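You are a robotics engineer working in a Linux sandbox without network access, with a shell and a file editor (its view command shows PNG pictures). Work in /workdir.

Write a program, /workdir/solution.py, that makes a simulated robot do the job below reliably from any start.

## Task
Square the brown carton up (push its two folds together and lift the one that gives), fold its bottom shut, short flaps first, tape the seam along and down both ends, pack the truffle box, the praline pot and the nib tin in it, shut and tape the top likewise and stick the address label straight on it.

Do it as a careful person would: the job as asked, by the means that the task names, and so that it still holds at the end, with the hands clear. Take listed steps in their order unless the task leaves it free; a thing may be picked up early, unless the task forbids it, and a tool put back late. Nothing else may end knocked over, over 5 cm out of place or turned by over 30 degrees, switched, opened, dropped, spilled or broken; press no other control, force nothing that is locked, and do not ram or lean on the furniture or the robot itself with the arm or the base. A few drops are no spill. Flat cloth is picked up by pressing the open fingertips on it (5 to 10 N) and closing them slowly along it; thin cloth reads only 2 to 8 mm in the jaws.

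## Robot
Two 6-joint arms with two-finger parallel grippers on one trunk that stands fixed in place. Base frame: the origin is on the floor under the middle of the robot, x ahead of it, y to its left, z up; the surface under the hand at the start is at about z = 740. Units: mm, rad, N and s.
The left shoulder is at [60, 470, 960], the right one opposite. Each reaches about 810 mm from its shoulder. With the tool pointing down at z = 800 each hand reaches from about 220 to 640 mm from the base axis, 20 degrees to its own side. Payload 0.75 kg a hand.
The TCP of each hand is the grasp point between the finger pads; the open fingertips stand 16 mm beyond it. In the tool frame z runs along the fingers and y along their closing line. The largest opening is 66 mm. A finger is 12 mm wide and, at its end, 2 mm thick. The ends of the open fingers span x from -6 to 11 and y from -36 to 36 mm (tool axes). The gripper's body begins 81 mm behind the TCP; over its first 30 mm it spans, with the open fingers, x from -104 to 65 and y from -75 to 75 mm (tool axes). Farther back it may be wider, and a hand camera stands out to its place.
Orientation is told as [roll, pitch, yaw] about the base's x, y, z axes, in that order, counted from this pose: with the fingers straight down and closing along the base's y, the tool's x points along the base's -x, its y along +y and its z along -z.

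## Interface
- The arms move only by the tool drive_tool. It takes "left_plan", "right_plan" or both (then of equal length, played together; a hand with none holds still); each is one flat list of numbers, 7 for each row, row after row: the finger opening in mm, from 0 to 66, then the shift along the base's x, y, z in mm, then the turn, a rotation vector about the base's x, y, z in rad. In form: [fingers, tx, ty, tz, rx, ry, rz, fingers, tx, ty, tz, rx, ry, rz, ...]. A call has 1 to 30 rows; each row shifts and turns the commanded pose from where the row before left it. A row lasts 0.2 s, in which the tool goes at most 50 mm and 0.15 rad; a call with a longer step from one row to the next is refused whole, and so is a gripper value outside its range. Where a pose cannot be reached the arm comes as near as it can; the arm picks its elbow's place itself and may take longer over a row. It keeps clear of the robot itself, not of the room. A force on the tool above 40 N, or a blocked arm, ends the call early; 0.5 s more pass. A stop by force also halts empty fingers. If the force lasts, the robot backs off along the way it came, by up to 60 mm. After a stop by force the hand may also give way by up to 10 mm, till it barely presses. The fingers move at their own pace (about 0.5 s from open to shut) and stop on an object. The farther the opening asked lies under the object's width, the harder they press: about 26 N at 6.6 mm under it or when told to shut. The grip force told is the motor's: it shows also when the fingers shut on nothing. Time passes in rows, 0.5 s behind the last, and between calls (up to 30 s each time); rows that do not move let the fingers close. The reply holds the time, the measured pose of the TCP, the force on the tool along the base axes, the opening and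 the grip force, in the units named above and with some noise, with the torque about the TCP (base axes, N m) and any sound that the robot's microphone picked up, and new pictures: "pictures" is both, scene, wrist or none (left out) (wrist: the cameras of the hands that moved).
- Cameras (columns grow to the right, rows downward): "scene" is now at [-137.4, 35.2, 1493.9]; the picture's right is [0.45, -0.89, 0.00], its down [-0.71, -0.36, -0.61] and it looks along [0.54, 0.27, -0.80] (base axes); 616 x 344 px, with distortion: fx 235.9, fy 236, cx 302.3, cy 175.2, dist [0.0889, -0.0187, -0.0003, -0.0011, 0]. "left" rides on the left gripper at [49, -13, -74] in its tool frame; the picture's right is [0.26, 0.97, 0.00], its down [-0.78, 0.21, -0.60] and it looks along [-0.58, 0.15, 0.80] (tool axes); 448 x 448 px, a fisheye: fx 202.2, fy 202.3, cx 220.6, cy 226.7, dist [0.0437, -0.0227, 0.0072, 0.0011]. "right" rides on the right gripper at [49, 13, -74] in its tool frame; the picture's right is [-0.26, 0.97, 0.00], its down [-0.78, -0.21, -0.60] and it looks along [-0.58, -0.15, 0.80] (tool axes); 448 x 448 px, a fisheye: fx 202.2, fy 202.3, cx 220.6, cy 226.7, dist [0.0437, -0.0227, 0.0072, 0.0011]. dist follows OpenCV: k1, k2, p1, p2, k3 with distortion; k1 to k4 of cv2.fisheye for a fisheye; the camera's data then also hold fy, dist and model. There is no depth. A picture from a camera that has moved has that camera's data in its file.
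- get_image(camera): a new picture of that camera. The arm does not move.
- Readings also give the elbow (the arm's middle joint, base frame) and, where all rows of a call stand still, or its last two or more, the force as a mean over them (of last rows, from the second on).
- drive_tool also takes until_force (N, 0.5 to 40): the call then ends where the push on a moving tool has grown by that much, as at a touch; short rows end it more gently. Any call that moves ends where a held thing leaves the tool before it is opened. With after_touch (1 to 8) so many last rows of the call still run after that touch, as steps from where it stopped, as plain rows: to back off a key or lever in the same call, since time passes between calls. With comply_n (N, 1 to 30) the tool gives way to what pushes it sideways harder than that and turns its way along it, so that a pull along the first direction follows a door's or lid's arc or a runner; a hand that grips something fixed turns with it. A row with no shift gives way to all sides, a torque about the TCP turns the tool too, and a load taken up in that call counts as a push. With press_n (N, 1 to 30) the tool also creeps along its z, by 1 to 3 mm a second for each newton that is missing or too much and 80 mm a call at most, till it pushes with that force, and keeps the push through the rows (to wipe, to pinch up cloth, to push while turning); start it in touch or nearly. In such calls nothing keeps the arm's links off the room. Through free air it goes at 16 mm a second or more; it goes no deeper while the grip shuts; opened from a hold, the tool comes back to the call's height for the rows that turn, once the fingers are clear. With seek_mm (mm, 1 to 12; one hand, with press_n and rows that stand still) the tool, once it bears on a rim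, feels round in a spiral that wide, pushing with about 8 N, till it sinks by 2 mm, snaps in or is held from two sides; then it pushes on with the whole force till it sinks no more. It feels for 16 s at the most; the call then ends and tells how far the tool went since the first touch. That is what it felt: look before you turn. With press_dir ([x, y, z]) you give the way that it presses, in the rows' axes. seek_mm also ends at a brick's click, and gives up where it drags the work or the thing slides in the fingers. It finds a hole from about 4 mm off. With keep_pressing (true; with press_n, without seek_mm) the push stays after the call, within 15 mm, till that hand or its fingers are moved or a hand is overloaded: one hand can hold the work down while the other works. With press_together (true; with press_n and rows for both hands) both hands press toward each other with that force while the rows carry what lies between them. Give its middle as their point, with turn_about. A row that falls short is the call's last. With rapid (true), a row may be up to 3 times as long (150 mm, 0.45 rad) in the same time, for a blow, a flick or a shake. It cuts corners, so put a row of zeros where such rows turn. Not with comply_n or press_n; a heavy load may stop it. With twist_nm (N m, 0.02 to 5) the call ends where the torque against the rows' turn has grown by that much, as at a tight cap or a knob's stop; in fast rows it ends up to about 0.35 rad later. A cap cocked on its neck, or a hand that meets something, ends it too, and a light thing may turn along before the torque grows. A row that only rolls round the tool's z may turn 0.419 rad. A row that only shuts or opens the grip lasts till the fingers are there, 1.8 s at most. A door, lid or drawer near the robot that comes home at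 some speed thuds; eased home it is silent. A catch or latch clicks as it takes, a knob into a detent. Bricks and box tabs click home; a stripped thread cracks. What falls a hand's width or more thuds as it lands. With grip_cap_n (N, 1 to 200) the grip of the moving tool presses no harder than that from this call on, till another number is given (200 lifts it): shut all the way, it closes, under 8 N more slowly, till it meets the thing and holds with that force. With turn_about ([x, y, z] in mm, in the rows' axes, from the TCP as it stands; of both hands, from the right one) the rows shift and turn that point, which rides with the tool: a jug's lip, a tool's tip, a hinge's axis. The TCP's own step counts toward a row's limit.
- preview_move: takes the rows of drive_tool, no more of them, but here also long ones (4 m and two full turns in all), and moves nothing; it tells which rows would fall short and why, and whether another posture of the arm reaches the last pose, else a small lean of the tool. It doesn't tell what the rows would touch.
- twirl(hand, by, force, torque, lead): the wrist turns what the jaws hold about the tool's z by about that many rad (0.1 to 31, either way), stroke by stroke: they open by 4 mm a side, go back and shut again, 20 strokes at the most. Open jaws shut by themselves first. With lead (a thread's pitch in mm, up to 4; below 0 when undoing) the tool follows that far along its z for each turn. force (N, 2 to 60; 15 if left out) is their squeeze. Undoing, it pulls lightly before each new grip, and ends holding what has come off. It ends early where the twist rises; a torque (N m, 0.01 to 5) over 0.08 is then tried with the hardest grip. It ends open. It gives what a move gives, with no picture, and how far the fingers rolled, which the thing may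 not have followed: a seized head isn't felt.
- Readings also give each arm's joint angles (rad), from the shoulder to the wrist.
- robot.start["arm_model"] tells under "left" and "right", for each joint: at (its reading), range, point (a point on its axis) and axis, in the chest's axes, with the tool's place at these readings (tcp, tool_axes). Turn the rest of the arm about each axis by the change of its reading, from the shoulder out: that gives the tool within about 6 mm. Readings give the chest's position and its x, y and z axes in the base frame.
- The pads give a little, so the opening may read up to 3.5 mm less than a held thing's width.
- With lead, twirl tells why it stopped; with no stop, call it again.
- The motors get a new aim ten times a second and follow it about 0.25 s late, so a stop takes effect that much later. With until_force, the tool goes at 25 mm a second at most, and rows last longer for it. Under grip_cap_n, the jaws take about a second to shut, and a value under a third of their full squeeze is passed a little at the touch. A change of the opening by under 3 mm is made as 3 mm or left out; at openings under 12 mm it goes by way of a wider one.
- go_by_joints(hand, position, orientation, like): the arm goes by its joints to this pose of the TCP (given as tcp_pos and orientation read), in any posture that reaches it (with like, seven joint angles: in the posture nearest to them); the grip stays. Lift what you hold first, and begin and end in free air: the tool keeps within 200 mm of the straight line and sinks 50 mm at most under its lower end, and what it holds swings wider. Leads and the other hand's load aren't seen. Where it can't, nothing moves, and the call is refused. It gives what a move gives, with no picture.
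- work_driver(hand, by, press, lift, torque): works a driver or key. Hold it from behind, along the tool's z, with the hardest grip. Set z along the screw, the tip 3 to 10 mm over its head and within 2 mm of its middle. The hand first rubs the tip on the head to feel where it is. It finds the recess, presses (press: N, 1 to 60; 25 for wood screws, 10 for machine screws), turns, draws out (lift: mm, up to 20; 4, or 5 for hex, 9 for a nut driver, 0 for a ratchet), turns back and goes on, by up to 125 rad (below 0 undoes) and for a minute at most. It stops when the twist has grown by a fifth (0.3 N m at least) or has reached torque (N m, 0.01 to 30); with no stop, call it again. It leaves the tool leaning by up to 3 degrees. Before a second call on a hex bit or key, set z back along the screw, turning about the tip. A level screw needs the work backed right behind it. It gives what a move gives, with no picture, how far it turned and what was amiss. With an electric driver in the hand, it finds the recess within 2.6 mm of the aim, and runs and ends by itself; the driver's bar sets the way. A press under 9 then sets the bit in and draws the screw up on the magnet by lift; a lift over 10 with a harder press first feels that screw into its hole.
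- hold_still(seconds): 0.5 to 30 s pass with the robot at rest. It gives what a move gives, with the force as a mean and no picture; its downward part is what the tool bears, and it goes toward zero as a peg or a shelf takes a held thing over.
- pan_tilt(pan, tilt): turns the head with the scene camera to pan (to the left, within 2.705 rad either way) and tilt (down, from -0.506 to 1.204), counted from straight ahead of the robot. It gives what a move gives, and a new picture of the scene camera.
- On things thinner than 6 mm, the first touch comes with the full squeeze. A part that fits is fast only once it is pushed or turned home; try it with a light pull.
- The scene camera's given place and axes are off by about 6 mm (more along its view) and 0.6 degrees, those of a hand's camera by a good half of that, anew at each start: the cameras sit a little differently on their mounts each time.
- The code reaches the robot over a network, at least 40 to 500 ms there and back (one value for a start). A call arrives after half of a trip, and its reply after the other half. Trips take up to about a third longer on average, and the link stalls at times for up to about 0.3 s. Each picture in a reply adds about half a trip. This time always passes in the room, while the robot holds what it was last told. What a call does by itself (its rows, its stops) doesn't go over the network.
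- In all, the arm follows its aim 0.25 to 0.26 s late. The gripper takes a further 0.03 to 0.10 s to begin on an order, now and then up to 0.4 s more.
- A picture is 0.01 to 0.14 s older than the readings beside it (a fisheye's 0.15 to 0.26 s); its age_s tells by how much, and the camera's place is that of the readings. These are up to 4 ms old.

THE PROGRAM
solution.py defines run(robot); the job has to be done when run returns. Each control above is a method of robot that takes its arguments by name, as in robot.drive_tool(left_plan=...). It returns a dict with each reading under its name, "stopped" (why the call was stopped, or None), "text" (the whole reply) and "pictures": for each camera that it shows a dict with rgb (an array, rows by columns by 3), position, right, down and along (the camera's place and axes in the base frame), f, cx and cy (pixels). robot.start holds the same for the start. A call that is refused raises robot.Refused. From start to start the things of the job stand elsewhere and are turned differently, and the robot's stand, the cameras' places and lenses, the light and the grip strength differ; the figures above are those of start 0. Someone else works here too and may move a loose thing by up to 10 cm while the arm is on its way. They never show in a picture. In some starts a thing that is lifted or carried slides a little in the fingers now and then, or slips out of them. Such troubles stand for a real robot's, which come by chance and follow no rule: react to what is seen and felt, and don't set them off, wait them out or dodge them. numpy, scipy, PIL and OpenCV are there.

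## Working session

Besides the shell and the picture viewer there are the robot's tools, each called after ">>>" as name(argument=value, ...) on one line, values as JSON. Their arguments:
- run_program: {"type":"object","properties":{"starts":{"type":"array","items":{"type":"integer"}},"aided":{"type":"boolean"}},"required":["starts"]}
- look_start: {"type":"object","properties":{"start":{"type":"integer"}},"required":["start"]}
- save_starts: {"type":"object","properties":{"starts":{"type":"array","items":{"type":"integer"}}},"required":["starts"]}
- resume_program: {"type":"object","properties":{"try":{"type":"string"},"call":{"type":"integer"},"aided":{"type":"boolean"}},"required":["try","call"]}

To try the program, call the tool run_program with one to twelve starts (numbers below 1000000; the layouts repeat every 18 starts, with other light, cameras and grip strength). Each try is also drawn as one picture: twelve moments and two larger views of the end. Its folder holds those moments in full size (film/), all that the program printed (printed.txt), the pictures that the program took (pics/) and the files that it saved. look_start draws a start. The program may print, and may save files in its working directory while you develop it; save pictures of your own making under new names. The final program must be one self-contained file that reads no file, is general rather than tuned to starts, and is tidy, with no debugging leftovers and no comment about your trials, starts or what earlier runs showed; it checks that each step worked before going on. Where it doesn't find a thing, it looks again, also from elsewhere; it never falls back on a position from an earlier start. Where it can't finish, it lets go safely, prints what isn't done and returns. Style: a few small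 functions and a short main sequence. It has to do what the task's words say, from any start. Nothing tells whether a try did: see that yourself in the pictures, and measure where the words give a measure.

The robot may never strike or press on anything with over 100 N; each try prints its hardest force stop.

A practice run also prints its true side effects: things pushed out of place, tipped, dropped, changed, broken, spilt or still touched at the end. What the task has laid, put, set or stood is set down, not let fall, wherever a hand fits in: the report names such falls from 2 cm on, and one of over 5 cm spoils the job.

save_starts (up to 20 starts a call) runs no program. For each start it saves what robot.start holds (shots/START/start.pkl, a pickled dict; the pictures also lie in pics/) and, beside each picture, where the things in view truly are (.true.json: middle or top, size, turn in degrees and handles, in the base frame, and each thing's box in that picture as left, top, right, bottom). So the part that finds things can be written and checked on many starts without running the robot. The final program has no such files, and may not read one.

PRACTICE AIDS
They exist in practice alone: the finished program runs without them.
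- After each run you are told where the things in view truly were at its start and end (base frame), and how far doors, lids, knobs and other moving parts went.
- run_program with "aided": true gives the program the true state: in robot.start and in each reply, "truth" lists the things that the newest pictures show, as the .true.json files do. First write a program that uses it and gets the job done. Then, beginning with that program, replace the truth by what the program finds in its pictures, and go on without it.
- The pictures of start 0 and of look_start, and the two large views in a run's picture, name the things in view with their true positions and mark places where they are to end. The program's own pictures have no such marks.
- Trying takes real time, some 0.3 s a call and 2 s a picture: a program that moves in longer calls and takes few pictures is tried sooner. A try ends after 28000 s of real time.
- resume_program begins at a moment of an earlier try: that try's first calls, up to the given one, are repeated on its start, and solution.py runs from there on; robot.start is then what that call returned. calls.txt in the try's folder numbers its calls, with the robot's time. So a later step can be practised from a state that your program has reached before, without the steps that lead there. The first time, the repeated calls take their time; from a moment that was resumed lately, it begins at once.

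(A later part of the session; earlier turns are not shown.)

```bash
cd /workdir && cat fin/7_pack.py; cat dev/build.py dev/harness.py dev/x_slow.py
```

```text
# ---------------------------------------------------------------- packing

# Where each thing goes, counted from the carton's middle, and how the right hand holds it to clear the flaps.
Slot = namedtuple("Slot", "along far heading tilt ahead squeeze top")
SLOTS = {"truffle box": Slot(-20, 0, -90, 28, 28, 12, "red"), "praline pot": Slot(33, 32, -90, 22, 0, 16, "gold"),
         "nib tin": Slot(33, -32, 80, 22, 0, 16, "steel")}


def best_grasp(arm, good, place, obstacles, tilts, aheads):
    """The roomiest grasp near the top of a thing, and its room. `ahead` counts from the middle, the way the fingers are tipped."""
    options = []
    for tilt, ahead, azimuth in grid(tilts, aheads, range(0, 360, 20 if good.round else 180)):
        grip = level(azimuth) * ahead + Z * (good.size[2] - (10 if good.round else 4))
        grasp = Held(arm, good, grip, lean(azimuth, tilt), min(66, 2 * good.size[1] + 13))
        room = min(30, grasp.ease(place, obstacles), grasp.ease(place, (), [90]))
        options.append((min(room, 15) + room / 4 - abs(ahead) / 9 - abs(tilt - 20) / 20, grasp, room))
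    return max(options, key=lambda option: option[0])[1:]


def packing_grasp(cell, good, place, obstacles):
    slot = SLOTS[good.name]
    return best_grasp(cell.right, good, place, obstacles, [slot.tilt], [slot.ahead])


def free_room(cell, good, place, obstacles):
    outline = good.bulk[-1] * FLAT @ yawed(place[2]).T + vec(*place[:2], TABLE)
    outline = np.vstack([outline * share + np.roll(outline, 4, 0) * (1 - share) for share in (0.25, 0.5, 0.75, 1)])
    return min(outline[:, 0].min() - cell.edge + 15, *[distance(thing, outline) for thing in obstacles])


def handover_place(cell, held, obstacles):
    """A free place where the left hand can leave a thing and the right hand can take it."""
    good, options = held.thing, [(-np.inf, None)]
    for place in grid(range(310, 560, 20), range(-20, 140, 20), [0] if good.round else range(0, 180, 15)):
        room = free_room(cell, good, place, obstacles) + 5
        room = min(room, packing_grasp(cell, good, place, obstacles)[1]) if room > 12 else 0
        for turned in place + grid([0], [0], range(0, 360, 30 if good.round else 180)) if room > 5 else ():
            options.append((min(room, held.ease(turned, obstacles, (0, 95))) - norm((turned - good.place)[:2]) / 100, turned))
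    room, place = max(options, key=lambda option: option[0])
    require(room > 0, f"there is no room to hand the {good.name} over")
    return place


def lift_clear(cell, held, obstacles):
    """Lifts a thing up and away from its neighbours."""
    good = held.thing
    away = max(np.vstack([0 * Z, ring(0 * Z, 20)]), key=lambda shift: min(15, free_room(cell, good, good.place + shift, obstacles)))
    way = [held.over(good.place, 8), held.over(good.place + away, 25), held.over(good.place + away, 90)]
    good.place += away
    held.arm.move(way, step=10)
    check_hold(cell, held)


def neighbours(cell, good):
    return [thing for thing in (cell.carton, *cell.others) if thing.name != good.name]


def require_on_table(cell, good):
    """Guards against taking a part of something else for the thing."""
    require(min(distance(thing, good.at(Z[None])) for thing in neighbours(cell, good)) > 0, f"the {good.name} is not on the table")


def hand_over(cell, held, obstacles):
    set_down(cell, held, handover_place(cell, held, obstacles), 830, hover=95)
    held.arm.park(floor=cell.carton.rim)
    cell.track(held.thing)


def stand_up(cell, good, lying):
    """Takes a toppled thing from its top's side, so that a quarter turn stands it on its base."""
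    obstacles, grip = neighbours(cell, good), vec(good.size[2] / 5, 0, 2 * good.size[0] - 25)
    grasps = [Held(arm, lying, grip, turn(X * rad(aside)) @ lean(180, tilt, roll), 66)
              for aside in (0, -20, 20) for arm in cell.arms
              for tilt, roll in ((45, 0), (45, 180), (35, 0), (33, 180), (55, 0), (22, 180))]
    held = pick_up(cell, lying, roomiest(grasps, obstacles), cell.carton.rim, 16)
    lift_clear(cell, held, obstacles)
    good.place[:2] = lying.place[:2]
    held.arm.holding = Held(held.arm, good, (grip - Z * good.size[0]) @ ON_SIDE + Z * good.size[2] / 2, ON_SIDE.T @ held.R, 66)
    hand_over(cell, held.arm.holding, obstacles)


def recover(cell, good):
    """Looks closely at a thing that may have been dropped or knocked over, and stands it up if it has."""
    upright, lying = deepcopy(good), toppled(good)

    def likeliest(camera, spots):
        view = cell.look(camera)
        merits = {guess: min(1, search(view, guess, spots, guess.yaws)) * colour_score(view, guess) for guess in (upright, lying)}
        return max(merits.items(), key=lambda option: option[1])

    place = likeliest("scene", cell.table)[0].place
    above = vec(*place[:2], TABLE + 116 + 2 * good.size[0])
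    aims = [(arm, Aim(above, lean(azimuth, 25), 66)) for arm in cell.arms for azimuth in range(-60, 61, 30)]
    arm, aim = max(aims, key=lambda option: option[0].ease(option[1], [cell.carton]))
    if arm.ease(aim, [cell.carton]) < 0:
        return
    arm.travel(aim, floor=cell.carton.rim)
    found, merit = likeliest(arm.hand, around(place))
    arm.park(floor=cell.carton.rim)
    if merit > 0.25 and found is lying:
        require_on_table(cell, lying)
        stand_up(cell, good, lying)


def stow(cell, good):
    """The left hand brings a thing within the reach of the right one, which stands it in the carton."""
    carton, slot, obstacles = cell.carton, SLOTS[good.name], neighbours(cell, good)

    def left_grasp():
        return best_grasp(cell.left, good, good.place, obstacles, range(0, 49, 12), [0] if good.round else (0, -22, 22, -45, 45))[0]

    def right_grasp():
        grasp, room = packing_grasp(cell, good, good.place, obstacles)
        require(room > 0, f"the {good.name} is out of the right hand's reach")
        return grasp

    if packing_grasp(cell, good, good.place, obstacles)[1] < 12:
        held = pick_up(cell, good, left_grasp, 890, slot.squeeze)
        lift_clear(cell, held, obstacles)
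        hand_over(cell, held, obstacles)
    held = pick_up(cell, good, right_grasp, carton.rim, slot.squeeze)
    lift_clear(cell, held, obstacles)
    cell.track(carton)
    place = vec(*carton.top(slot.along, slot.far)[:2], carton.place[2] + slot.heading - heading(held.R[:, 2]))
    set_down(cell, held, place, carton.rim - 5, hover=195, height=8)


def is_packed(cell, good):
    """Whether the right hand's camera sees the thing's top at its slot in the carton."""
    right, carton, slot = cell.right, cell.carton, SLOTS[good.name]
    right.travel(Aim(carton.top(slot.along, slot.far, 165), lean(carton.place[2] + slot.heading, slot.tilt), 66), carton.rim)
    spots = carton.top(slot.along, slot.far, -35) + grid(range(-30, 31, 6), range(-30, 31, 6), [0]) @ carton.pose[1].T
    view = cell.look("right")
    right.park(floor=carton.rim)
    return view.shows(slot.top, spots[:, None] + ring(0 * Z, 6)).max() > 0.6


def pack_next(cell):
    """A thing that has slipped out of the fingers is taken up again, unless it has landed in the carton."""
    good = cell.goods[0]
    cell.track(cell.carton)
    if not (cell.retrying and is_packed(cell, good)):
        for thing in cell.goods[1:]:
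            manages(cell, cell.track, thing)
        if cell.retrying:
            recover(cell, good)
        cell.track(good)
        require_on_table(cell, good)
        stow(cell, good)
        require(is_packed(cell, good), f"the {good.name} is not in the carton")
    cell.goods.remove(good)
# build.py final | build.py FIRST LAST [run] [film,tags] : writes solution.py
import os,sys,glob,pickle,base64,zlib
src='\n\n\n'.join(open(f).read().strip() for f in sorted(glob.glob('/workdir/fin/[0-9]*.py')))+'\n'
a=sys.argv[1:]
if a[0]!='final':
    n0,state=0,''
    if len(a)>2 and a[2]!='-':
        run,_,at=a[2].partition('@');d=sorted(glob.glob('/workdir/runs/'+run+'*'))[-1]
        n0,blob=(int(at),[e['state'] for e in pickle.load(open(d+'/log.pkl','rb')) if e.get('n')==int(at)+1][0]) if at else pickle.load(open(d+'/state%s.pkl'%a[0],'rb'));state=base64.b64encode(zlib.compress(blob)).decode()
        print('resume',d.split('/')[-1],'call',n0)
    src+='\nFIRST,LAST,N0,FILM,STATE=%s,%s,%d,%r,%r\n'%(a[0],a[1],n0,a[3].split(',') if len(a)>3 else [],state)+open('/workdir/dev/harness.py').read()+(open(os.environ['X']).read() if 'X' in os.environ else '')
open('/workdir/solution.py','w').write(src)


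# ================= DEV HARNESS
import pickle,sys,traceback,base64,zlib,time
np.set_printoptions(precision=1,suppress=True,linewidth=200)
LOGF=open('log.txt','w');LOG=[]
def say(*a): print(*a,file=LOGF,flush=True)
def I(v): return str(np.round(v).astype(int).tolist()).replace(' ','')
def where():
    f=sys._getframe(2);o=[]
    while f:
        if f.f_code.co_name not in('play','move','both','shift','grip','look','call','run','<listcomp>','wait','<module>','track2','run0') and f.f_globals is globals(): o.append(f.f_code.co_name)
        f=f.f_back
    return '<'.join(o[:2])
def flapline(T):
    return ' '.join('%s=%.0f'%(''.join(w[0] for w in n.split()[2:]),t['now']) for n,t in sorted(T.items()) if 'now' in t and abs(t['now'])>2.5 and 'back wall' not in n and 'right wall' not in n)
def truecarton(T):
    T={n[13:]:t for n,t in T.items() if n.startswith('brown carton')}
    th=[T[n+' wall']['now'] if n!='back' else 180-T['back wall']['now'] for n in('left','right','back') if n+' wall' in T]
    th=rad(np.mean(th)) if th else np.pi/2;d=vec(-np.cos(th),np.sin(th),0);m=vec(d[1],-d[0],0);P=[];Q=[]
    for n,c in {'left':110*X+2*m,'right':-110*X-2*m,'front':-75*d-2*Y,'back':75*d+2*Y}.items():
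        for e,w in((-1,' bottom flap'),(1,' top flap')):
            if n+w in T: P.append(c+Z*e*(44 if n in HANDS else 48));Q.append(T[n+w]['pivot'])
        w=n+' wall' if n!='front' else ''
        if w in T: P.append(c);Q.append(T[w]['centre'])
    if len(P)<4: return None
    P,Q=np.array(P),np.array(Q);R=Rotation.align_vectors(Q-Q.mean(0),P-P.mean(0))[0].as_matrix();p=Q.mean(0)-R@P.mean(0)
    return vec(p[0],p[1],heading(R[:,0]),np.degrees(th)),p,R
def trueplace(T,thing):
    if thing.name=='carton': t=truecarton(T);return t and (t[0],t[1][2])
    t=T.get({'tape gun':'red tape gun'}.get(thing.name,thing.name))
    return t and (vec(*t['centre'][:2],t['yaw']+90*(thing.name=='address label')),t['centre'][2])
class Spy:
    def __init__(s,robot): s.r=robot;s.start=robot.start;s.Refused=robot.Refused;s.n=N0;s.T={};s.cell=None;s.now={}
    def __getattr__(s,name):
        def call(**k):
            w=where()
            if FILM and name=='drive_tool' and any(f in w for f in FILM): k['pictures']='both'
            s.n+=1;r=getattr(s.r,name)(**k);e=dict(r,n=s.n,tag=w,call=name);LOG.append(e);c=s.cell
            s.now={t['name']:t for t in r.get('truth') or []} or s.now;s.T.update(s.now)
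            if name=='get_image': e['of']={k:v for k,v in c.reply.items() if k not in('pictures','truth')};e['state']=snapshot(c)
            for l in r['text'].split('\n'):
                if l and not l.startswith(('left_','right_','time_s','chest','head pan','stops so','left joints','right joints','pictures')) and name!='get_image': say('   >>',l[:200])
            if name=='drive_tool':
                o=''
                for a in c.arms:
                    if a.hand+'_plan' in k:
                        p,R=true_pose(a.hand,joint_reading(r,a.hand),a.calibration)
                        o+=' %s%s e%s F%s w%.1f'%(a.hand[0].upper(),I(p),I(p-a.goal.p),I(r[a.hand+'_ft_force']),r[a.hand+'_width'])
                t=truecarton(s.now) if k.get('pictures') else None
                say(s.n,w+o,'| '+flapline(s.now)+' '+I([*t[0],t[1][2]]) if t else '')
            return r
        return call
def snapshot(c):
    keep=lambda o,*no:{k:v for k,v in o.__dict__.items() if k not in no}
    return pickle.dumps({'cal':c.calibrations,'things':[keep(t,'patches','parts','bulk','colour','size','round') for t in(c.carton,*c.others)],'arms':[keep(a,'cell','holding') for a in c.arms],
        'holding':[getattr(a.holding,'name',None) for a in c.arms],'cell':keep(c,'robot','reply','left','right','arms','calibrations','carton','gun','label','goods'),'names':[t.name for t in(c.carton,*c.others)]})
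def restore(c,blob):
    d=pickle.loads(blob);T={t.name:t for t in(c.carton,*c.others)};c.calibrations=d['cal'];c.__dict__.update(d['cell'])
    for n,v in zip(d['names'],d['things']): T[n].__dict__.update({k:x for k,x in v.items() if k not in('colour','size','round')})
    c.goods=[g for g in c.goods if g.name in d['names']]
    for a,v,h in zip(c.arms,d['arms'],d['holding']): a.__dict__.update(v if norm(v['aim']-a.q)<.1 else {'calibration':v['calibration']});a.holding=T.get(h)
fit0=fit
def fit(views,thing,flaps=()):
    q=fit0(views,thing,flaps);t=trueplace(SPY.now,thing)
    if sys._getframe(1).f_code.co_name=='<dictcomp>' or sys._getframe(1).f_locals.get('thing',thing) is not thing: return q
    e='' if not t else 'err %s z%.0f'%(np.round(np.r_[(thing.place-t[0])[:2],wrap((thing.place-t[0])[2:],180)*(thing.spread[2:]>0)],1),t[1])
    say('  %d fit'%SPY.n,views.name[0],thing.name,I(thing.place),'q',I(q*100),e,*(['flaps',I([thing.flaps[f,UPPER][0] for f in flaps]),flapline(SPY.now)] if flaps else []));return q
def roller_truth(gun):
    t=SPY.now.get('red tape gun')
    if not t or 'handles' not in t: return ''
    C=vec(*t['centre']);d=unit(C-t['handles'][0]);w=gun.at(Z)-gun.at(0*Z);w=unit(w-d*(d@w));G=np.c_[d,np.cross(w,d),w]@turn(-Z*rad(10.3))
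    return 'vs truth '+I((gun.at(GUN_ROLLER)-C-G@(GUN_ROLLER*FLAT))@SPY.cell.carton.pose[1])
def adjust(views,thing,unknowns,reaches,f=adjust):
    q=f(views,thing,unknowns,reaches)
    if isinstance(thing,Held):
        c=SPY.cell;t=SPY.now.get(thing.thing.name)
        say('      held',I(q*100),'slip',I(thing.slip*[57,57,57,1,1,1]),*(['roller',I((thing.at(GUN_ROLLER)-c.carton.top())@c.carton.pose[1]),roller_truth(thing)] if thing.thing is c.gun else
            ['vs truth',I(thing.at(Z*thing.thing.size[2]/2)-t['centre']),'tilt',t['tilt']] if t else []))
    return q
if 'is_taped' in globals():
    def is_taped(view,carton,spots,f=is_taped):
        m=np.array(spots);m=grid(m[:1,0],range(-5,-70,-5)) if m[0,1] else grid(range(-105,106,15),[0])
        rgb=sample(view.rgb,view.project(np.array([[carton.top(a,far,up) for far in(0,-42,42)] for a,up in m])));w=np.log(rgb[...,0]/rgb[...,2])
        say('    tape',view.name,I(100*(w[:,0]-w[:,1:].min(1))));return f(view,carton,spots)
run0=run;cell0=Cell.__init__
def init(c,robot):
    cell0(c,robot);robot.cell=c
    if STATE: restore(c,zlib.decompress(base64.b64decode(STATE)))
Cell.__init__=init
def spied(i,step):
    def go(cell):
        if not any(e.get('step')==i for e in LOG): pickle.dump((SPY.n,snapshot(cell)),open('state%d.pkl'%i,'wb'))
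        LOG.append({'step':i});say('== step',i,STEPS0[i][0],'call',SPY.n,'cpu %.0f'%time.process_time())
        try: step(cell)
        except Exception: say(''.join(traceback.format_exc().splitlines(True)[-7:]));raise
    return go
STEPS0=list(STEPS);STEPS[:]=[(n,spied(i,f)) for i,(n,f) in enumerate(STEPS0)][FIRST:LAST+1]
def run(robot):
    global SPY
    SPY=Spy(robot)
    try:
        run0(SPY)
        if LAST+1<len(STEPS0): pickle.dump((SPY.n,snapshot(SPY.cell)),open('state%d.pkl'%(LAST+1),'wb'))
    except Exception: say('ABORT',traceback.format_exc()[-300:]);print('abort')
    say('== end call',SPY.n,'cpu %.0f'%time.process_time())
    for e in LOG:
        for p in (e.get('pictures') or {}).values(): p['rgb']=cv2.imencode('.png',p['rgb'])[1].tobytes()
    pickle.dump(LOG,open('log.pkl','wb'))
def mv(cell,ways,f=Cell.move,**k):
    g=sys._getframe(2)
    if g.f_code.co_name=='overbend' and all(isinstance(w,list) for w in ways.values()):
        for aims in zip(*ways.values()): f(cell,dict(zip(ways,aims)),**dict(k,hold=0))
    else: f(cell,ways,**k)
Cell.move=mv
def attempt(cell,name,step): return manages(cell,step,cell)
```

>>> resume_program(try="087_start39", call=72, aided=true)

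```text
start 39: the program ran to its end; ended at 287 s after 44 calls; force stops 0; side effects: none; picture: runs/088_start39/film.png
truly, at the start (base frame, mm): brown carton middle [437.0, -92.0, 742.0], turned -69.0 degrees; truffle box middle [464.0, 281.0, 757.0], turned 29.0 degrees; brown carton inside top [398.0, -107.0, 818.0], turned -69.0 degrees; praline pot middle [399.0, 171.0, 773.0], turned 175.0 degrees; nib tin middle [342.0, 308.0, 776.0], turned 168.0 degrees; address label middle [641.0, 169.0, 815.0], turned -61.0 degrees; brown carton left bottom flap middle [348.0, -89.0, 748.0], turned to 0.0 degrees (shut 90.0, open 0.0); brown carton front bottom flap middle [357.0, -123.0, 742.0], turned to 0.0 degrees (shut 90.0, open 0.0); brown carton left wall middle [425.0, -59.0, 748.0], turned to 2.0 degrees (shut 90.0, open 0.0); brown carton back bottom flap middle [411.0, -263.0, 751.0], turned to 0.0 degrees (shut 90.0, open 0.0); brown carton back wall middle [491.0, -232.0, 751.0], turned to 178.0 degrees (shut 90.0, open 0.0); brown carton left top flap middle [501.0, -30.0, 748.0], turned to 0.0 degrees (shut 90.0, open 0.0); brown carton front top flap middle [518.0, -61.0, 742.0], turned to 0.0 degrees (shut 90.0, open 0.0); brown carton back top flap middle [572.0, -201.0, 751.0], turned to 0.0 degrees (shut 90.0, open 0.0); label feeder middle [664.0, 182.0, 777.0], turned -61.0 degrees
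truly, at the end (base frame, mm): brown carton middle [424.0, -201.0, 742.0], turned -87.0 degrees; truffle box middle [464.0, 281.0, 757.0], turned 29.0 degrees; praline pot middle [399.0, 171.0, 773.0], turned 175.0 degrees; nib tin middle [342.0, 308.0, 776.0], turned 168.0 degrees; address label middle [641.0, 169.0, 815.0], turned -61.0 degrees; brown carton right wall middle [429.0, -309.0, 819.0], turned to 92.9 degrees (shut 90.0, open 0.0); brown carton right top flap middle [512.0, -305.0, 818.0], turned to 0.0 degrees (shut 90.0, open 0.0); brown carton right bottom flap middle [347.0, -313.0, 818.0], turned to 0.0 degrees (shut 90.0, open 0.0); brown carton back wall middle [424.0, -194.0, 895.0], turned to 87.1 degrees (shut 90.0, open 0.0); brown carton back top flap middle [510.0, -189.0, 895.0], turned to 0.0 degrees (shut 90.0, open 0.0); brown carton back bottom flap middle [337.0, -198.0, 895.0], turned to 0.0 degrees (shut 90.0, open 0.0); red tape gun middle [618.0, -479.0, 769.0], turned 0.0 degrees; brown carton front bottom flap middle [338.0, -206.0, 742.0], turned to 0.1 degrees (shut 90.0, open 0.0); brown carton left wall middle [418.0, -86.0, 818.0], turned to 92.9 degrees (shut 90.0, open 0.0); brown carton left top flap middle [501.0, -82.0, 818.0], turned to 0.0 degrees (shut 90.0, open 0.0); brown carton left bottom flap middle [336.0, -90.0, 818.0], turned to 0.0 degrees (shut 90.0, open 0.0)
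truly, parts that move: brown carton left bottom flap turns from 90 (shut) to 0 (open) degrees: 0 at the start, 0 to 0 on the way, 0 at the end; brown carton front bottom flap turns from 90 (shut) to 0 (open) degrees: 0 at the start, 0 to 0.1 on the way, 0.1 at the end; brown carton left wall turns from 90 (shut) to 0 (open) degrees: 2 at the start, 2 to 135 on the way, 92.9 at the end; brown carton back bottom flap turns from 90 (shut) to 0 (open) degrees: 0 at the start, 0 to 0 on the way, 0 at the end; brown carton back wall turns from 90 (shut) to 0 (open) degrees: 178 at the start, 45 to 178 on the way, 87.1 at the end; brown carton left top flap turns from 90 (shut) to 0 (open) degrees: 0 at the start, 0 to 0 on the way, 0 at the end; brown carton front top flap turns from 90 (shut) to 0 (open) degrees: 0 at the start, 0 to 1.3 on the way, 1.2 at the end; brown carton back top flap turns from 90 (shut) to 0 (open) degrees: 0 at the start, 0 to 0 on the way, 0 at the end
```

```bash
cd /workdir; cat runs/088_start39/log.txt | cut -c1-190; echo ------; grep -n -A75 "step 2" runs/087_start39/log.txt | head -60 | cut -c1-170
```

```text
== step 2 squaring the carton up call 72 cpu 1
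  73 fit s carton [460,-158,111,2] q 100 err [-4.   3.7 -0.   0. ] z747
74 travel<drag_into_place R[459,-160,809] e[0,-1,-8] F[-6,-5,1] w66.0 
  75 fit s carton [460,-158,111,2] q 99 err [-4.5  3.9 -0.   0. ] z746
76 mv<drag_into_place R[457,-159,772] e[-1,0,-1] F[1,1,4] w66.0 |  [464,-162,111,2,746]
77 mv<drag_into_place R[456,-159,769] e[-2,-1,2] F[-6,-5,25] w65.8 |  [464,-162,111,2,746]
78 mv<drag_into_place R[391,-186,769] e[0,-3,2] F[-7,-7,24] w66.0 |  [399,-191,95,2,746]
79 mv<drag_into_place R[398,-175,769] e[-1,-5,2] F[-9,-12,25] w64.4 |  [406,-182,92,2,746]
80 mv<drag_into_place R[398,-170,825] e[0,0,-2] F[1,-1,-4] w66.0 |  [407,-179,92,2,746]
81 travel<park R[320,-430,1069] e[0,0,9] F[5,2,2] w66.0 
  82 fit s carton [402,-176,92,2] q 100 err [-4.4  2.9 -0.1  0. ] z746
83 travel<square_up L[393,24,849] e[-2,0,-1] F[-7,10,0] w66.0 
84 travel<square_up R[409,-378,839] e[0,2,0] F[0,0,2] w66.0 
  85 fit s carton [402,-176,92,2] q 99 err [-4.3  2.7 -0.2  0. ] z746
86 mv<square_up L[394,24,772] e[-2,0,0] F[0,-1,2] w66.0 R[407,-382,771] e[-2,-2,-1] F[-2,0,2] w66.0 |  [407,-179,92,2,746]
87 mv<square_up L[395,22,761] e[0,0,-1] F[-7,8,2] w66.0 R[405,-380,761] e[-4,0,-1] F[-5,-1,3] w66.0 |  [407,-179,92,2,746]
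88 mv<square_up L[395,24,753] e[-1,2,-3] F[-6,6,16] w65.8 |  [407,-179,92,2,746]
89 mv<square_up R[415,-356,762] e[7,-14,0] F[-3,-8,5] w66.0 |  [408,-167,92,2,746]
90 mv<square_up R[416,-318,860] e[9,-10,4] F[0,-4,-2] w66.0 | lw=43 [406,-149,91,43,795]
91 mv<square_up L[400,25,759] e[4,7,-4] F[-6,10,1] w66.0 R[415,-318,863] e[8,-4,3] F[2,-1,-5] w66.0 | lw=43 [415,-148,92,43,798]
92 mv<square_up L[404,-10,760] e[7,9,-3] F[-5,10,1] w66.0 R[416,-341,879] e[8,-4,4] F[2,-2,-5] w66.0 | lw=48 [421,-178,93,48,807]
93 mv<square_up L[406,-40,759] e[8,8,-3] F[-8,12,2] w66.0 R[414,-355,890] e[6,-3,3] F[-1,-2,-4] w66.0 | lw=57 [421,-200,92,57,813]
94 mv<square_up L[410,-58,757] e[11,10,-4] F[8,-6,-3] w66.0 R[414,-347,905] e[6,-5,4] F[0,-3,-4] w66.0 | lw=69 [424,-208,92,69,820]
95 mv<square_up L[405,-85,758] e[6,5,0] F[-1,2,3] w66.0 R[413,-335,910] e[6,-4,3] F[2,-2,-3] w66.0 | lw=87 [422,-217,93,87,820]
96 mv<square_up L[406,-91,758] e[6,4,1] F[-1,1,2] w66.0 R[412,-309,906] e[5,-2,3] F[-5,-3,3] w66.0 | lw=101 [422,-208,93,101,818]
  97 fit s carton [420,-206,94,101] q 97 err [-2.7  1.7  1.   0. ] z818
98 mv<square_up L[399,-34,947] e[2,1,0] F[2,-2,-5] w66.0 | lw=100 [423,-205,92,100,817]
99 mv<overbend L[412,-105,941] e[3,0,4] F[-4,5,1] w66.0 | lw=99 [423,-204,92,99,817]
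100 mv<overbend L[409,-106,918] e[-1,0,1] F[0,0,4] w66.0 | lw=99 [423,-204,92,99,817]
101 mv<overbend L[410,-105,910] e[1,0,1] F[-3,4,7] w66.0 | lw=100 [424,-202,92,100,817]
102 mv<overbend L[406,-86,896] e[-2,2,-8] F[6,-8,-1] w66.0 R[428,-291,902] e[3,0,1] F[-6,-2,0] w66.0 | lw=118 [423,-181,92,118,810]
103 mv<overbend L[404,-66,887] e[-3,2,-9] F[6,-7,-2] w66.0 R[428,-271,895] e[4,0,2] F[-5,-2,2] w66.0 | lw=124 [422,-173,92,124,806]
104 mv<overbend L[403,-48,877] e[-3,2,-9] F[5,-5,-2] w66.0 R[428,-253,885] e[5,1,2] F[-4,-2,1] w66.0 | lw=130 [422,-166,92,130,801]
105 mv<overbend L[403,-36,868] e[-2,1,-8] F[5,-6,-2] w66.0 R[426,-240,875] e[4,1,2] F[-6,-2,2] w66.0 | lw=134 [422,-161,92,134,799]
106 mv<overbend L[402,-28,863] e[-2,0,-5] F[4,-4,-1] w66.0 R[426,-231,866] e[4,0,2] F[-4,-2,1] w66.0 | lw=135 [422,-155,92,135,803]
108 mv<overbend L[406,-37,915] e[1,1,-4] F[1,-2,-5] w66.0 | lw=134 [422,-163,91,134,798]
109 travel<park L[317,433,1065] e[-3,3,5] F[5,-2,2] w66.0 
110 mv<overbend R[428,-241,883] e[6,0,2] F[2,0,-4] w66.0 | lw=123 [422,-163,93,123,807]
111 mv<overbend R[430,-268,903] e[6,1,3] F[8,4,-2] w66.0 | lw=108 [423,-178,93,108,815]
112 mv<overbend R[430,-306,914] e[4,1,3] F[5,1,-3] w66.0 | lw=93 [424,-197,93,93,818]
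113 mv<overbend R[435,-346,916] e[6,0,3] F[8,1,-2] w66.0 | lw=93 [424,-197,93,93,818]
114 mv<overbend R[434,-372,910] e[4,0,2] F[-2,0,1] w66.0 | lw=93 [424,-197,93,93,818]
115 mv<overbend R[437,-415,950] e[4,1,2] F[2,-1,-5] w66.0 | lw=93 [424,-197,93,93,818]
  116 fit s carton [422,-194,93,91] q 99 err [-2.3  3.2  0.4 -1.6] z818
== end call 116 cpu 2
------
43:== step 2 squaring the carton up call 72 cpu 10
44-  73 fit s carton [460,-158,111,2] q 100 err [-4.   3.7 -0.   0. ] z747
45-74 travel<drag_into_place R[457,-160,809] e[-1,-1,-8] F[-6,-5,2] w66.0 
46-  75 fit s carton [459,-158,111,2] q 99 err [-4.6  4.   0.   0. ] z746
47-76 drag_into_place<square_up R[457,-159,772] e[-1,-1,-1] F[1,0,3] w66.0 
48-77 drag_into_place<square_up R[457,-160,769] e[-1,-1,2] F[-2,-1,27] w65.8 
49-78 drag_into_place<square_up R[392,-185,769] e[1,-3,2] F[-4,-6,25] w66.0 
50-79 drag_into_place<square_up R[399,-175,769] e[0,-5,2] F[-9,-12,24] w64.6 
51-80 drag_into_place<square_up R[398,-170,824] e[0,0,-2] F[0,1,-5] w66.0 
52-81 travel<park R[320,-430,1069] e[0,0,9] F[4,2,2] w66.0 
53-  82 fit s carton [400,-175,94,2] q 100 err [-4.6  3.1 -0.   0. ] z747
54-83 travel<square_up L[383,26,849] e[-3,1,-1] F[-6,7,1] w66.0 
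55-84 travel<square_up R[417,-377,840] e[2,1,1] F[-4,0,0] w66.0 
56-  85 fit s carton [400,-175,94,2] q 100 err [-4.2  2.9 -0.3  0. ] z746
57-86 square_up<go L[385,23,771] e[-1,-1,-1] F[0,-1,3] w66.0 R[411,-379,771] e[-4,-1,-2] F[0,0,3] w66.0 
58-87 square_up<go L[385,23,762] e[-1,-1,0] F[0,0,3] w66.0 R[411,-380,761] e[-4,-1,-1] F[-4,-1,3] w66.0 
59-88 square_up<go L[384,25,754] e[-1,2,-2] F[-4,2,14] w65.5 
60-89 square_up<go R[417,-354,761] e[5,-14,-1] F[-4,-7,4] w66.0 
61-90 square_up<go R[422,-323,859] e[12,-16,3] F[0,-5,-2] w66.0 
62-91 square_up<go L[389,25,759] e[3,7,-4] F[-8,12,0] w66.0 R[417,-317,863] e[7,-5,2] F[0,-3,-4] w66.0 
63-92 square_up<go L[395,-9,759] e[7,9,-4] F[-8,13,0] w66.0 R[419,-340,878] e[7,-4,4] F[1,-3,-4] w66.0 
64-93 square_up<go L[397,-39,758] e[6,8,-4] F[-5,10,1] w66.0 R[419,-355,890] e[6,-4,4] F[0,-2,-5] w66.0 
65-94 square_up<go L[400,-60,757] e[8,7,-4] F[6,-6,-5] w66.0 R[418,-346,905] e[6,-5,4] F[0,-2,-3] w66.0 
66-95 square_up<go L[401,-84,756] e[7,6,-2] F[1,2,2] w66.0 R[417,-333,910] e[6,-3,4] F[0,-2,-4] w66.0 
67-96 square_up<go L[403,-88,756] e[9,7,-1] F[1,3,2] w66.0 R[417,-313,907] e[8,-7,4] F[-3,-4,4] w66.0 
68-  97 fit s carton [421,-204,95,96] q 100 err [-1.3  2.5  0.6 -2. ] z822
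69-98 square_up<go L[391,-34,946] e[1,1,0] F[0,-2,-4] w66.0 
70-99 overbend<square_up L[412,-110,942] e[2,1,3] F[-6,9,0] w66.0 
71-100 overbend<square_up L[409,-110,918] e[-1,0,-1] F[-2,2,2] w66.0 
72-101 overbend<square_up L[409,-108,903] e[-1,3,-8] F[0,1,3] w66.0 
73-102 overbend<square_up L[399,-18,858] e[-3,2,-9] F[5,-6,-4] w66.0 R[428,-222,867] e[5,0,2] F[-5,-3,2] w66.0 
74-104 overbend<square_up L[404,-27,918] e[1,2,-1] F[1,-2,-4] w66.0 
75-105 travel<park L[319,431,1064] e[-1,1,4] F[5,-1,1] w66.0 
76-106 overbend<square_up R[442,-407,951] e[5,0,3] F[1,0,-4] w66.0 
77-107 overbend<square_up R[442,-407,952] e[5,0,4] F[2,1,-4] w66.0 
78-  108 fit s carton [426,-209,94,84] q 30 err [  0.1 -17.9   1.3  42.7] z793
79-  108 fit s carton [425,-190,93,39] q 98 err [-1.2  1.6  0.9 -1.7] z793
80-    ~~~~~~~~^^^^^^
81-  File "solution.py", line 976, in overbend
82-    require(87 < carton.place[3] < 98, "the carton has not stayed square")
83-    ~~~~~~~^^^^^^^^^^^^^^^^^^^^^^^^^^^^^^^^^^^^^^^^^^^^^^^^^^^^^^^^^^^^^^^
84-  File "solution.py", line 25, in require
85-    raise Trouble(complaint)
86-<run_path>.Trouble: the carton has not stayed square
87-
88-109 manages<stand_back R[445,-407,955] e[2,0,2] F[7,0,-2] w66.0 
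89-110 travel<park R[320,-430,1066] e[0,0,6] F[5,1,2] w66.0 
90-111 manages<stand_back L[318,432,1065] e[0,0,1] F[4,-1,3] w66.0 
91-112 travel<park L[321,430,1058] e[1,0,-2] F[-1,0,2] w66.0 
92-  113 fit s carton [425,-190,93,40] q 95 err [-1.5  2.   0.6 -1.4] z793
93-  113 fit s carton [425,-204,93,2] q 40 err [ -0.5 -12.9   0.6  -0. ] z793
94-  113 fit s carton [425,-190,93,39] q 95 err [-1.3  1.9  0.7 -1.6] z793
95-  113 fit s carton [425,-190,93,40] q 95 err [-1.5  2.   0.6 -1.4] z793
96-  113 fit s carton [424,-189,93,40] q 95 err [-1.6  2.1  0.6 -1.2] z793
97-  113 fit s carton [425,-195,94,71] q 35 err [-0.7 -3.3  1.5 30.3] z793
98-  113 fit s carton [425,-190,93,40] q 95 err [-1.5  2.   0.6 -1.4] z793
99-  113 fit s carton [424,-186,94,100] q 10 err [-1.6  5.4  1.2 58.9] z793
100-  113 fit s carton [393,-265,92,120] q 58 err [-33.  -73.6  -0.5  78.9] z793
101:== step 2 squaring the carton up call 113 cpu 21
102-114 travel<square_up L[415,-6,846] e[0,0,-4] F[-6,7,1] w66.0 
```

```bash
cd /workdir && sed -n 101,215p runs/087_start39/log.txt | grep -v "fit s carton.* q [0-8]\?[0-9] " | grep -v "^ *\(~\|File\|raise\|require\)" | cut -c1-150 | head -90
```

```text
== step 2 squaring the carton up call 113 cpu 21
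114 travel<square_up L[415,-6,846] e[0,0,-4] F[-6,7,1] w66.0 
115 travel<square_up R[435,-379,929] e[0,0,-1] F[-4,0,1] w66.0 
  116 fit s carton [425,-191,93,39] q 94 err [-1.2  0.8  0.7 -1.8] z793
117 square_up<go L[415,-7,769] e[0,0,-3] F[-1,1,2] w66.0 R[437,-379,863] e[2,1,-1] F[2,0,2] w66.0 
118 square_up<go L[416,-9,763] e[1,0,1] F[-4,6,3] w66.0 R[434,-379,854] e[-1,0,0] F[1,0,2] w66.0 
119 square_up<go L[415,-7,753] e[0,1,-3] F[3,-4,17] w65.8 
120 square_up<go R[435,-355,853] e[2,-13,-1] F[-6,-8,6] w66.0 
121 square_up<go R[436,-349,859] e[3,-10,4] F[1,-6,1] w66.0 
122 square_up<go L[416,-9,758] e[1,4,-5] F[-8,13,0] w66.0 R[434,-348,862] e[1,-4,1] F[0,-1,-3] w66.0 
<run_path>.Trouble: the left arm cannot reach its aim

123 manages<stand_back R[434,-349,862] e[0,0,0] F[0,-2,-3] w66.0 
124 travel<park R[317,-427,1066] e[-3,3,6] F[5,1,2] w66.0 
125 manages<stand_back L[417,-12,762] e[1,-1,2] F[-8,10,2] w66.0 
126 travel<park L[318,428,1068] e[-2,-2,8] F[4,-1,4] w66.0 
  127 fit s carton [428,-184,94,39] q 98 err [-1.1  1.7  0.6 -1.8] z792
  127 fit s carton [428,-184,94,39] q 98 err [-1.   1.7  0.6 -2. ] z792
  127 fit s carton [428,-184,94,39] q 98 err [-1.1  1.7  0.6 -1.8] z792
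  127 fit s carton [428,-184,94,39] q 98 err [-1.3  1.8  0.6 -1.6] z792
  127 fit s carton [428,-184,94,39] q 98 err [-1.1  1.7  0.6 -1.8] z792
== step 2 squaring the carton up call 127 cpu 30
128 travel<square_up L[416,-3,856] e[-1,-3,6] F[0,0,2] w66.0 
129 travel<square_up R[438,-372,927] e[-2,3,-2] F[-6,0,0] w66.0 
  130 fit s carton [428,-185,94,39] q 97 err [-0.9  1.2  0.6 -1.9] z792
131 square_up<go L[414,-3,771] e[-2,-1,-1] F[0,-2,1] w66.0 R[440,-373,862] e[0,1,0] F[1,-1,3] w66.0 
132 square_up<go L[415,-4,761] e[-1,-1,-1] F[-8,10,3] w66.0 R[439,-373,850] e[-1,2,-2] F[-1,0,2] w66.0 
133 square_up<go L[415,-1,754] e[-1,2,-2] F[-4,4,15] w66.0 
134 square_up<go R[439,-347,849] e[1,-11,-3] F[0,-6,2] w66.0 
135 square_up<go R[440,-339,858] e[3,-7,3] F[0,-2,-3] w66.0 
136 square_up<go L[417,-6,763] e[1,2,0] F[-8,10,1] w66.0 R[439,-341,861] e[1,-2,1] F[0,0,-6] w66.0 
137 square_up<go L[424,-38,784] e[6,-3,21] F[-11,14,8] w66.0 R[439,-355,877] e[0,-1,2] F[-1,1,-5] w66.0 
138 square_up<go L[424,-59,770] e[4,0,8] F[2,-2,3] w65.8 R[439,-363,888] e[0,-1,2] F[0,0,-5] w66.0 
139 square_up<go L[426,-73,764] e[5,0,4] F[8,-7,0] w66.0 R[439,-349,903] e[0,-1,2] F[0,0,-5] w66.0 
140 square_up<go L[428,-92,764] e[6,-1,6] F[0,1,5] w66.0 R[438,-333,907] e[0,-2,1] F[1,-1,-4] w66.0 
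141 square_up<go L[427,-96,764] e[5,-2,6] F[0,0,5] w66.0 R[437,-308,903] e[1,-1,0] F[-6,-1,0] w66.0 
<run_path>.Trouble: the carton has not opened

144 manages<stand_back R[439,-307,903] e[2,0,1] F[2,1,1] w66.0 
145 travel<park R[318,-430,1070] e[-2,0,10] F[6,1,2] w66.0 
146 manages<stand_back L[430,-97,763] e[2,-1,0] F[3,-2,1] w66.0 
147 travel<park L[316,432,1063] e[-4,2,3] F[4,0,2] w66.0 
148 travel<park L[315,433,1063] e[-5,3,3] F[3,-1,2] w66.0 
  149 fit s carton [440,-265,95,2] q 91 err [-1.4  2.7  0.3 -0. ] z751
  149 fit s carton [438,-265,94,6] q 97 err [-3.6  3.4 -0.2  0. ] z751
  149 fit s carton [438,-265,94,6] q 97 err [-3.6  3.4 -0.2  0. ] z751
  149 fit s carton [438,-265,94,6] q 97 err [-3.6  3.4 -0.2  0. ] z751
== step 2 squaring the carton up call 149 cpu 44
  150 fit s carton [438,-265,94,6] q 97 err [-3.6  3.4 -0.2  0. ] z751
151 travel<drag_into_place R[436,-264,817] e[-1,1,0] F[-3,-2,3] w66.0 
  152 fit s carton [438,-265,94,6] q 97 err [-3.8  3.4 -0.3 -0.1] z751
153 drag_into_place<square_up R[436,-264,772] e[0,1,-1] F[2,1,4] w66.0 
154 drag_into_place<square_up R[435,-265,769] e[-2,0,2] F[-3,-2,23] w65.8 
155 drag_into_place<square_up R[403,-180,769] e[4,-10,3] F[-7,-11,23] w64.4 
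156 drag_into_place<square_up R[399,-171,827] e[0,-1,0] F[1,-1,-5] w66.0 
157 travel<park R[319,-429,1069] e[-1,1,9] F[5,0,3] w66.0 
  158 fit s carton [401,-175,90,6] q 101 err [-5.2  3.3  0.1  0.6] z751
159 travel<square_up L[398,27,845] e[-2,2,-5] F[-2,1,2] w66.0 
160 travel<square_up R[403,-378,853] e[0,1,3] F[-1,0,3] w66.0 
  161 fit s carton [401,-175,90,7] q 102 err [-5.6  3.1 -0.1  0.9] z751
162 square_up<go L[398,27,769] e[-2,3,-3] F[0,-1,4] w66.0 R[401,-381,781] e[-2,-2,-3] F[-1,-1,2] w66.0 
163 square_up<go L[400,23,760] e[0,0,-2] F[-6,9,1] w66.0 R[400,-379,771] e[-3,0,-2] F[-4,-1,4] w66.0 
164 square_up<go L[399,25,754] e[-1,2,-2] F[-3,4,13] w66.0 
165 square_up<go R[410,-356,774] e[7,-14,0] F[-4,-9,3] w66.0 
166 square_up<go R[412,-316,861] e[10,-9,6] F[0,-5,0] w66.0 
167 square_up<go L[401,22,759] e[1,4,-4] F[-6,9,0] w66.0 R[409,-315,865] e[7,-2,4] F[2,-1,-4] w66.0 
168 square_up<go L[403,-14,762] e[3,4,-1] F[-8,12,1] w66.0 R[410,-338,879] e[7,-1,4] F[4,-1,-4] w66.0 
169 square_up<go L[404,-44,761] e[3,3,-1] F[-8,13,1] w66.0 R[408,-354,890] e[5,-2,4] F[0,-1,-5] w66.0 
170 square_up<go L[403,-64,757] e[3,3,-4] F[8,-8,-5] w66.0 R[408,-345,905] e[6,-2,4] F[0,-2,-4] w66.0 
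171 square_up<go L[403,-88,757] e[2,1,-1] F[1,1,2] w66.0 R[408,-333,912] e[6,-3,5] F[3,-1,-2] w66.0 
172 square_up<go L[409,-90,756] e[8,5,-2] F[0,5,3] w66.0 R[412,-314,909] e[9,-7,6] F[-5,-6,8] w65.8 
  173 fit s carton [413,-208,88,97] q 97 err [-1.7  2.2  0.5 -2.1] z821
174 square_up<go L[401,-36,947] e[1,-1,0] F[1,-3,-3] w66.0 
175 overbend<square_up L[412,-113,942] e[1,-1,4] F[-5,6,1] w66.0 
176 overbend<square_up L[411,-113,920] e[0,-1,1] F[2,-1,3] w66.0 
177 overbend<square_up L[411,-112,910] e[0,0,0] F[-2,2,7] w66.0 
178 overbend<square_up L[410,-24,861] e[-3,0,-6] F[5,-4,-1] w66.0 R[418,-228,867] e[5,-1,3] F[-4,-4,4] w66.0 
180 overbend<square_up L[413,-33,916] e[0,1,-4] F[1,-1,-4] w66.0 
181 travel<park L[319,432,1065] e[-1,2,5] F[5,0,2] w66.0 
182 overbend<square_up R[412,-412,951] e[4,0,3] F[1,2,-5] w66.0 
183 overbend<square_up R[412,-412,952] e[4,0,4] F[0,1,-4] w66.0 
  184 fit s carton [412,-179,88,92] q 99 err [-2.6  3.1  0.3 -0.7] z819
== step 3 standing it bottom up call 184 cpu 45
185 travel<come_to R[269,-168,1009] e[6,2,3] F[0,1,2] w60.0 
187 stand_on_end<go R[260,-168,917] e[0,0,-3] F[1,1,2] w60.0 
188 stand_on_end<go R[359,-170,894] e[1,1,-2] F[-1,-1,2] w60.0 
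189 stand_on_end<go R[360,-171,895] e[1,0,-1] F[0,1,0] w2.5 
190 stand_on_end<go R[452,-115,960] e[0,-1,3] F[-9,-8,-3] w2.5 
191 stand_on_end<go R[452,-114,935] e[0,0,3] F[1,1,2] w2.5 
```

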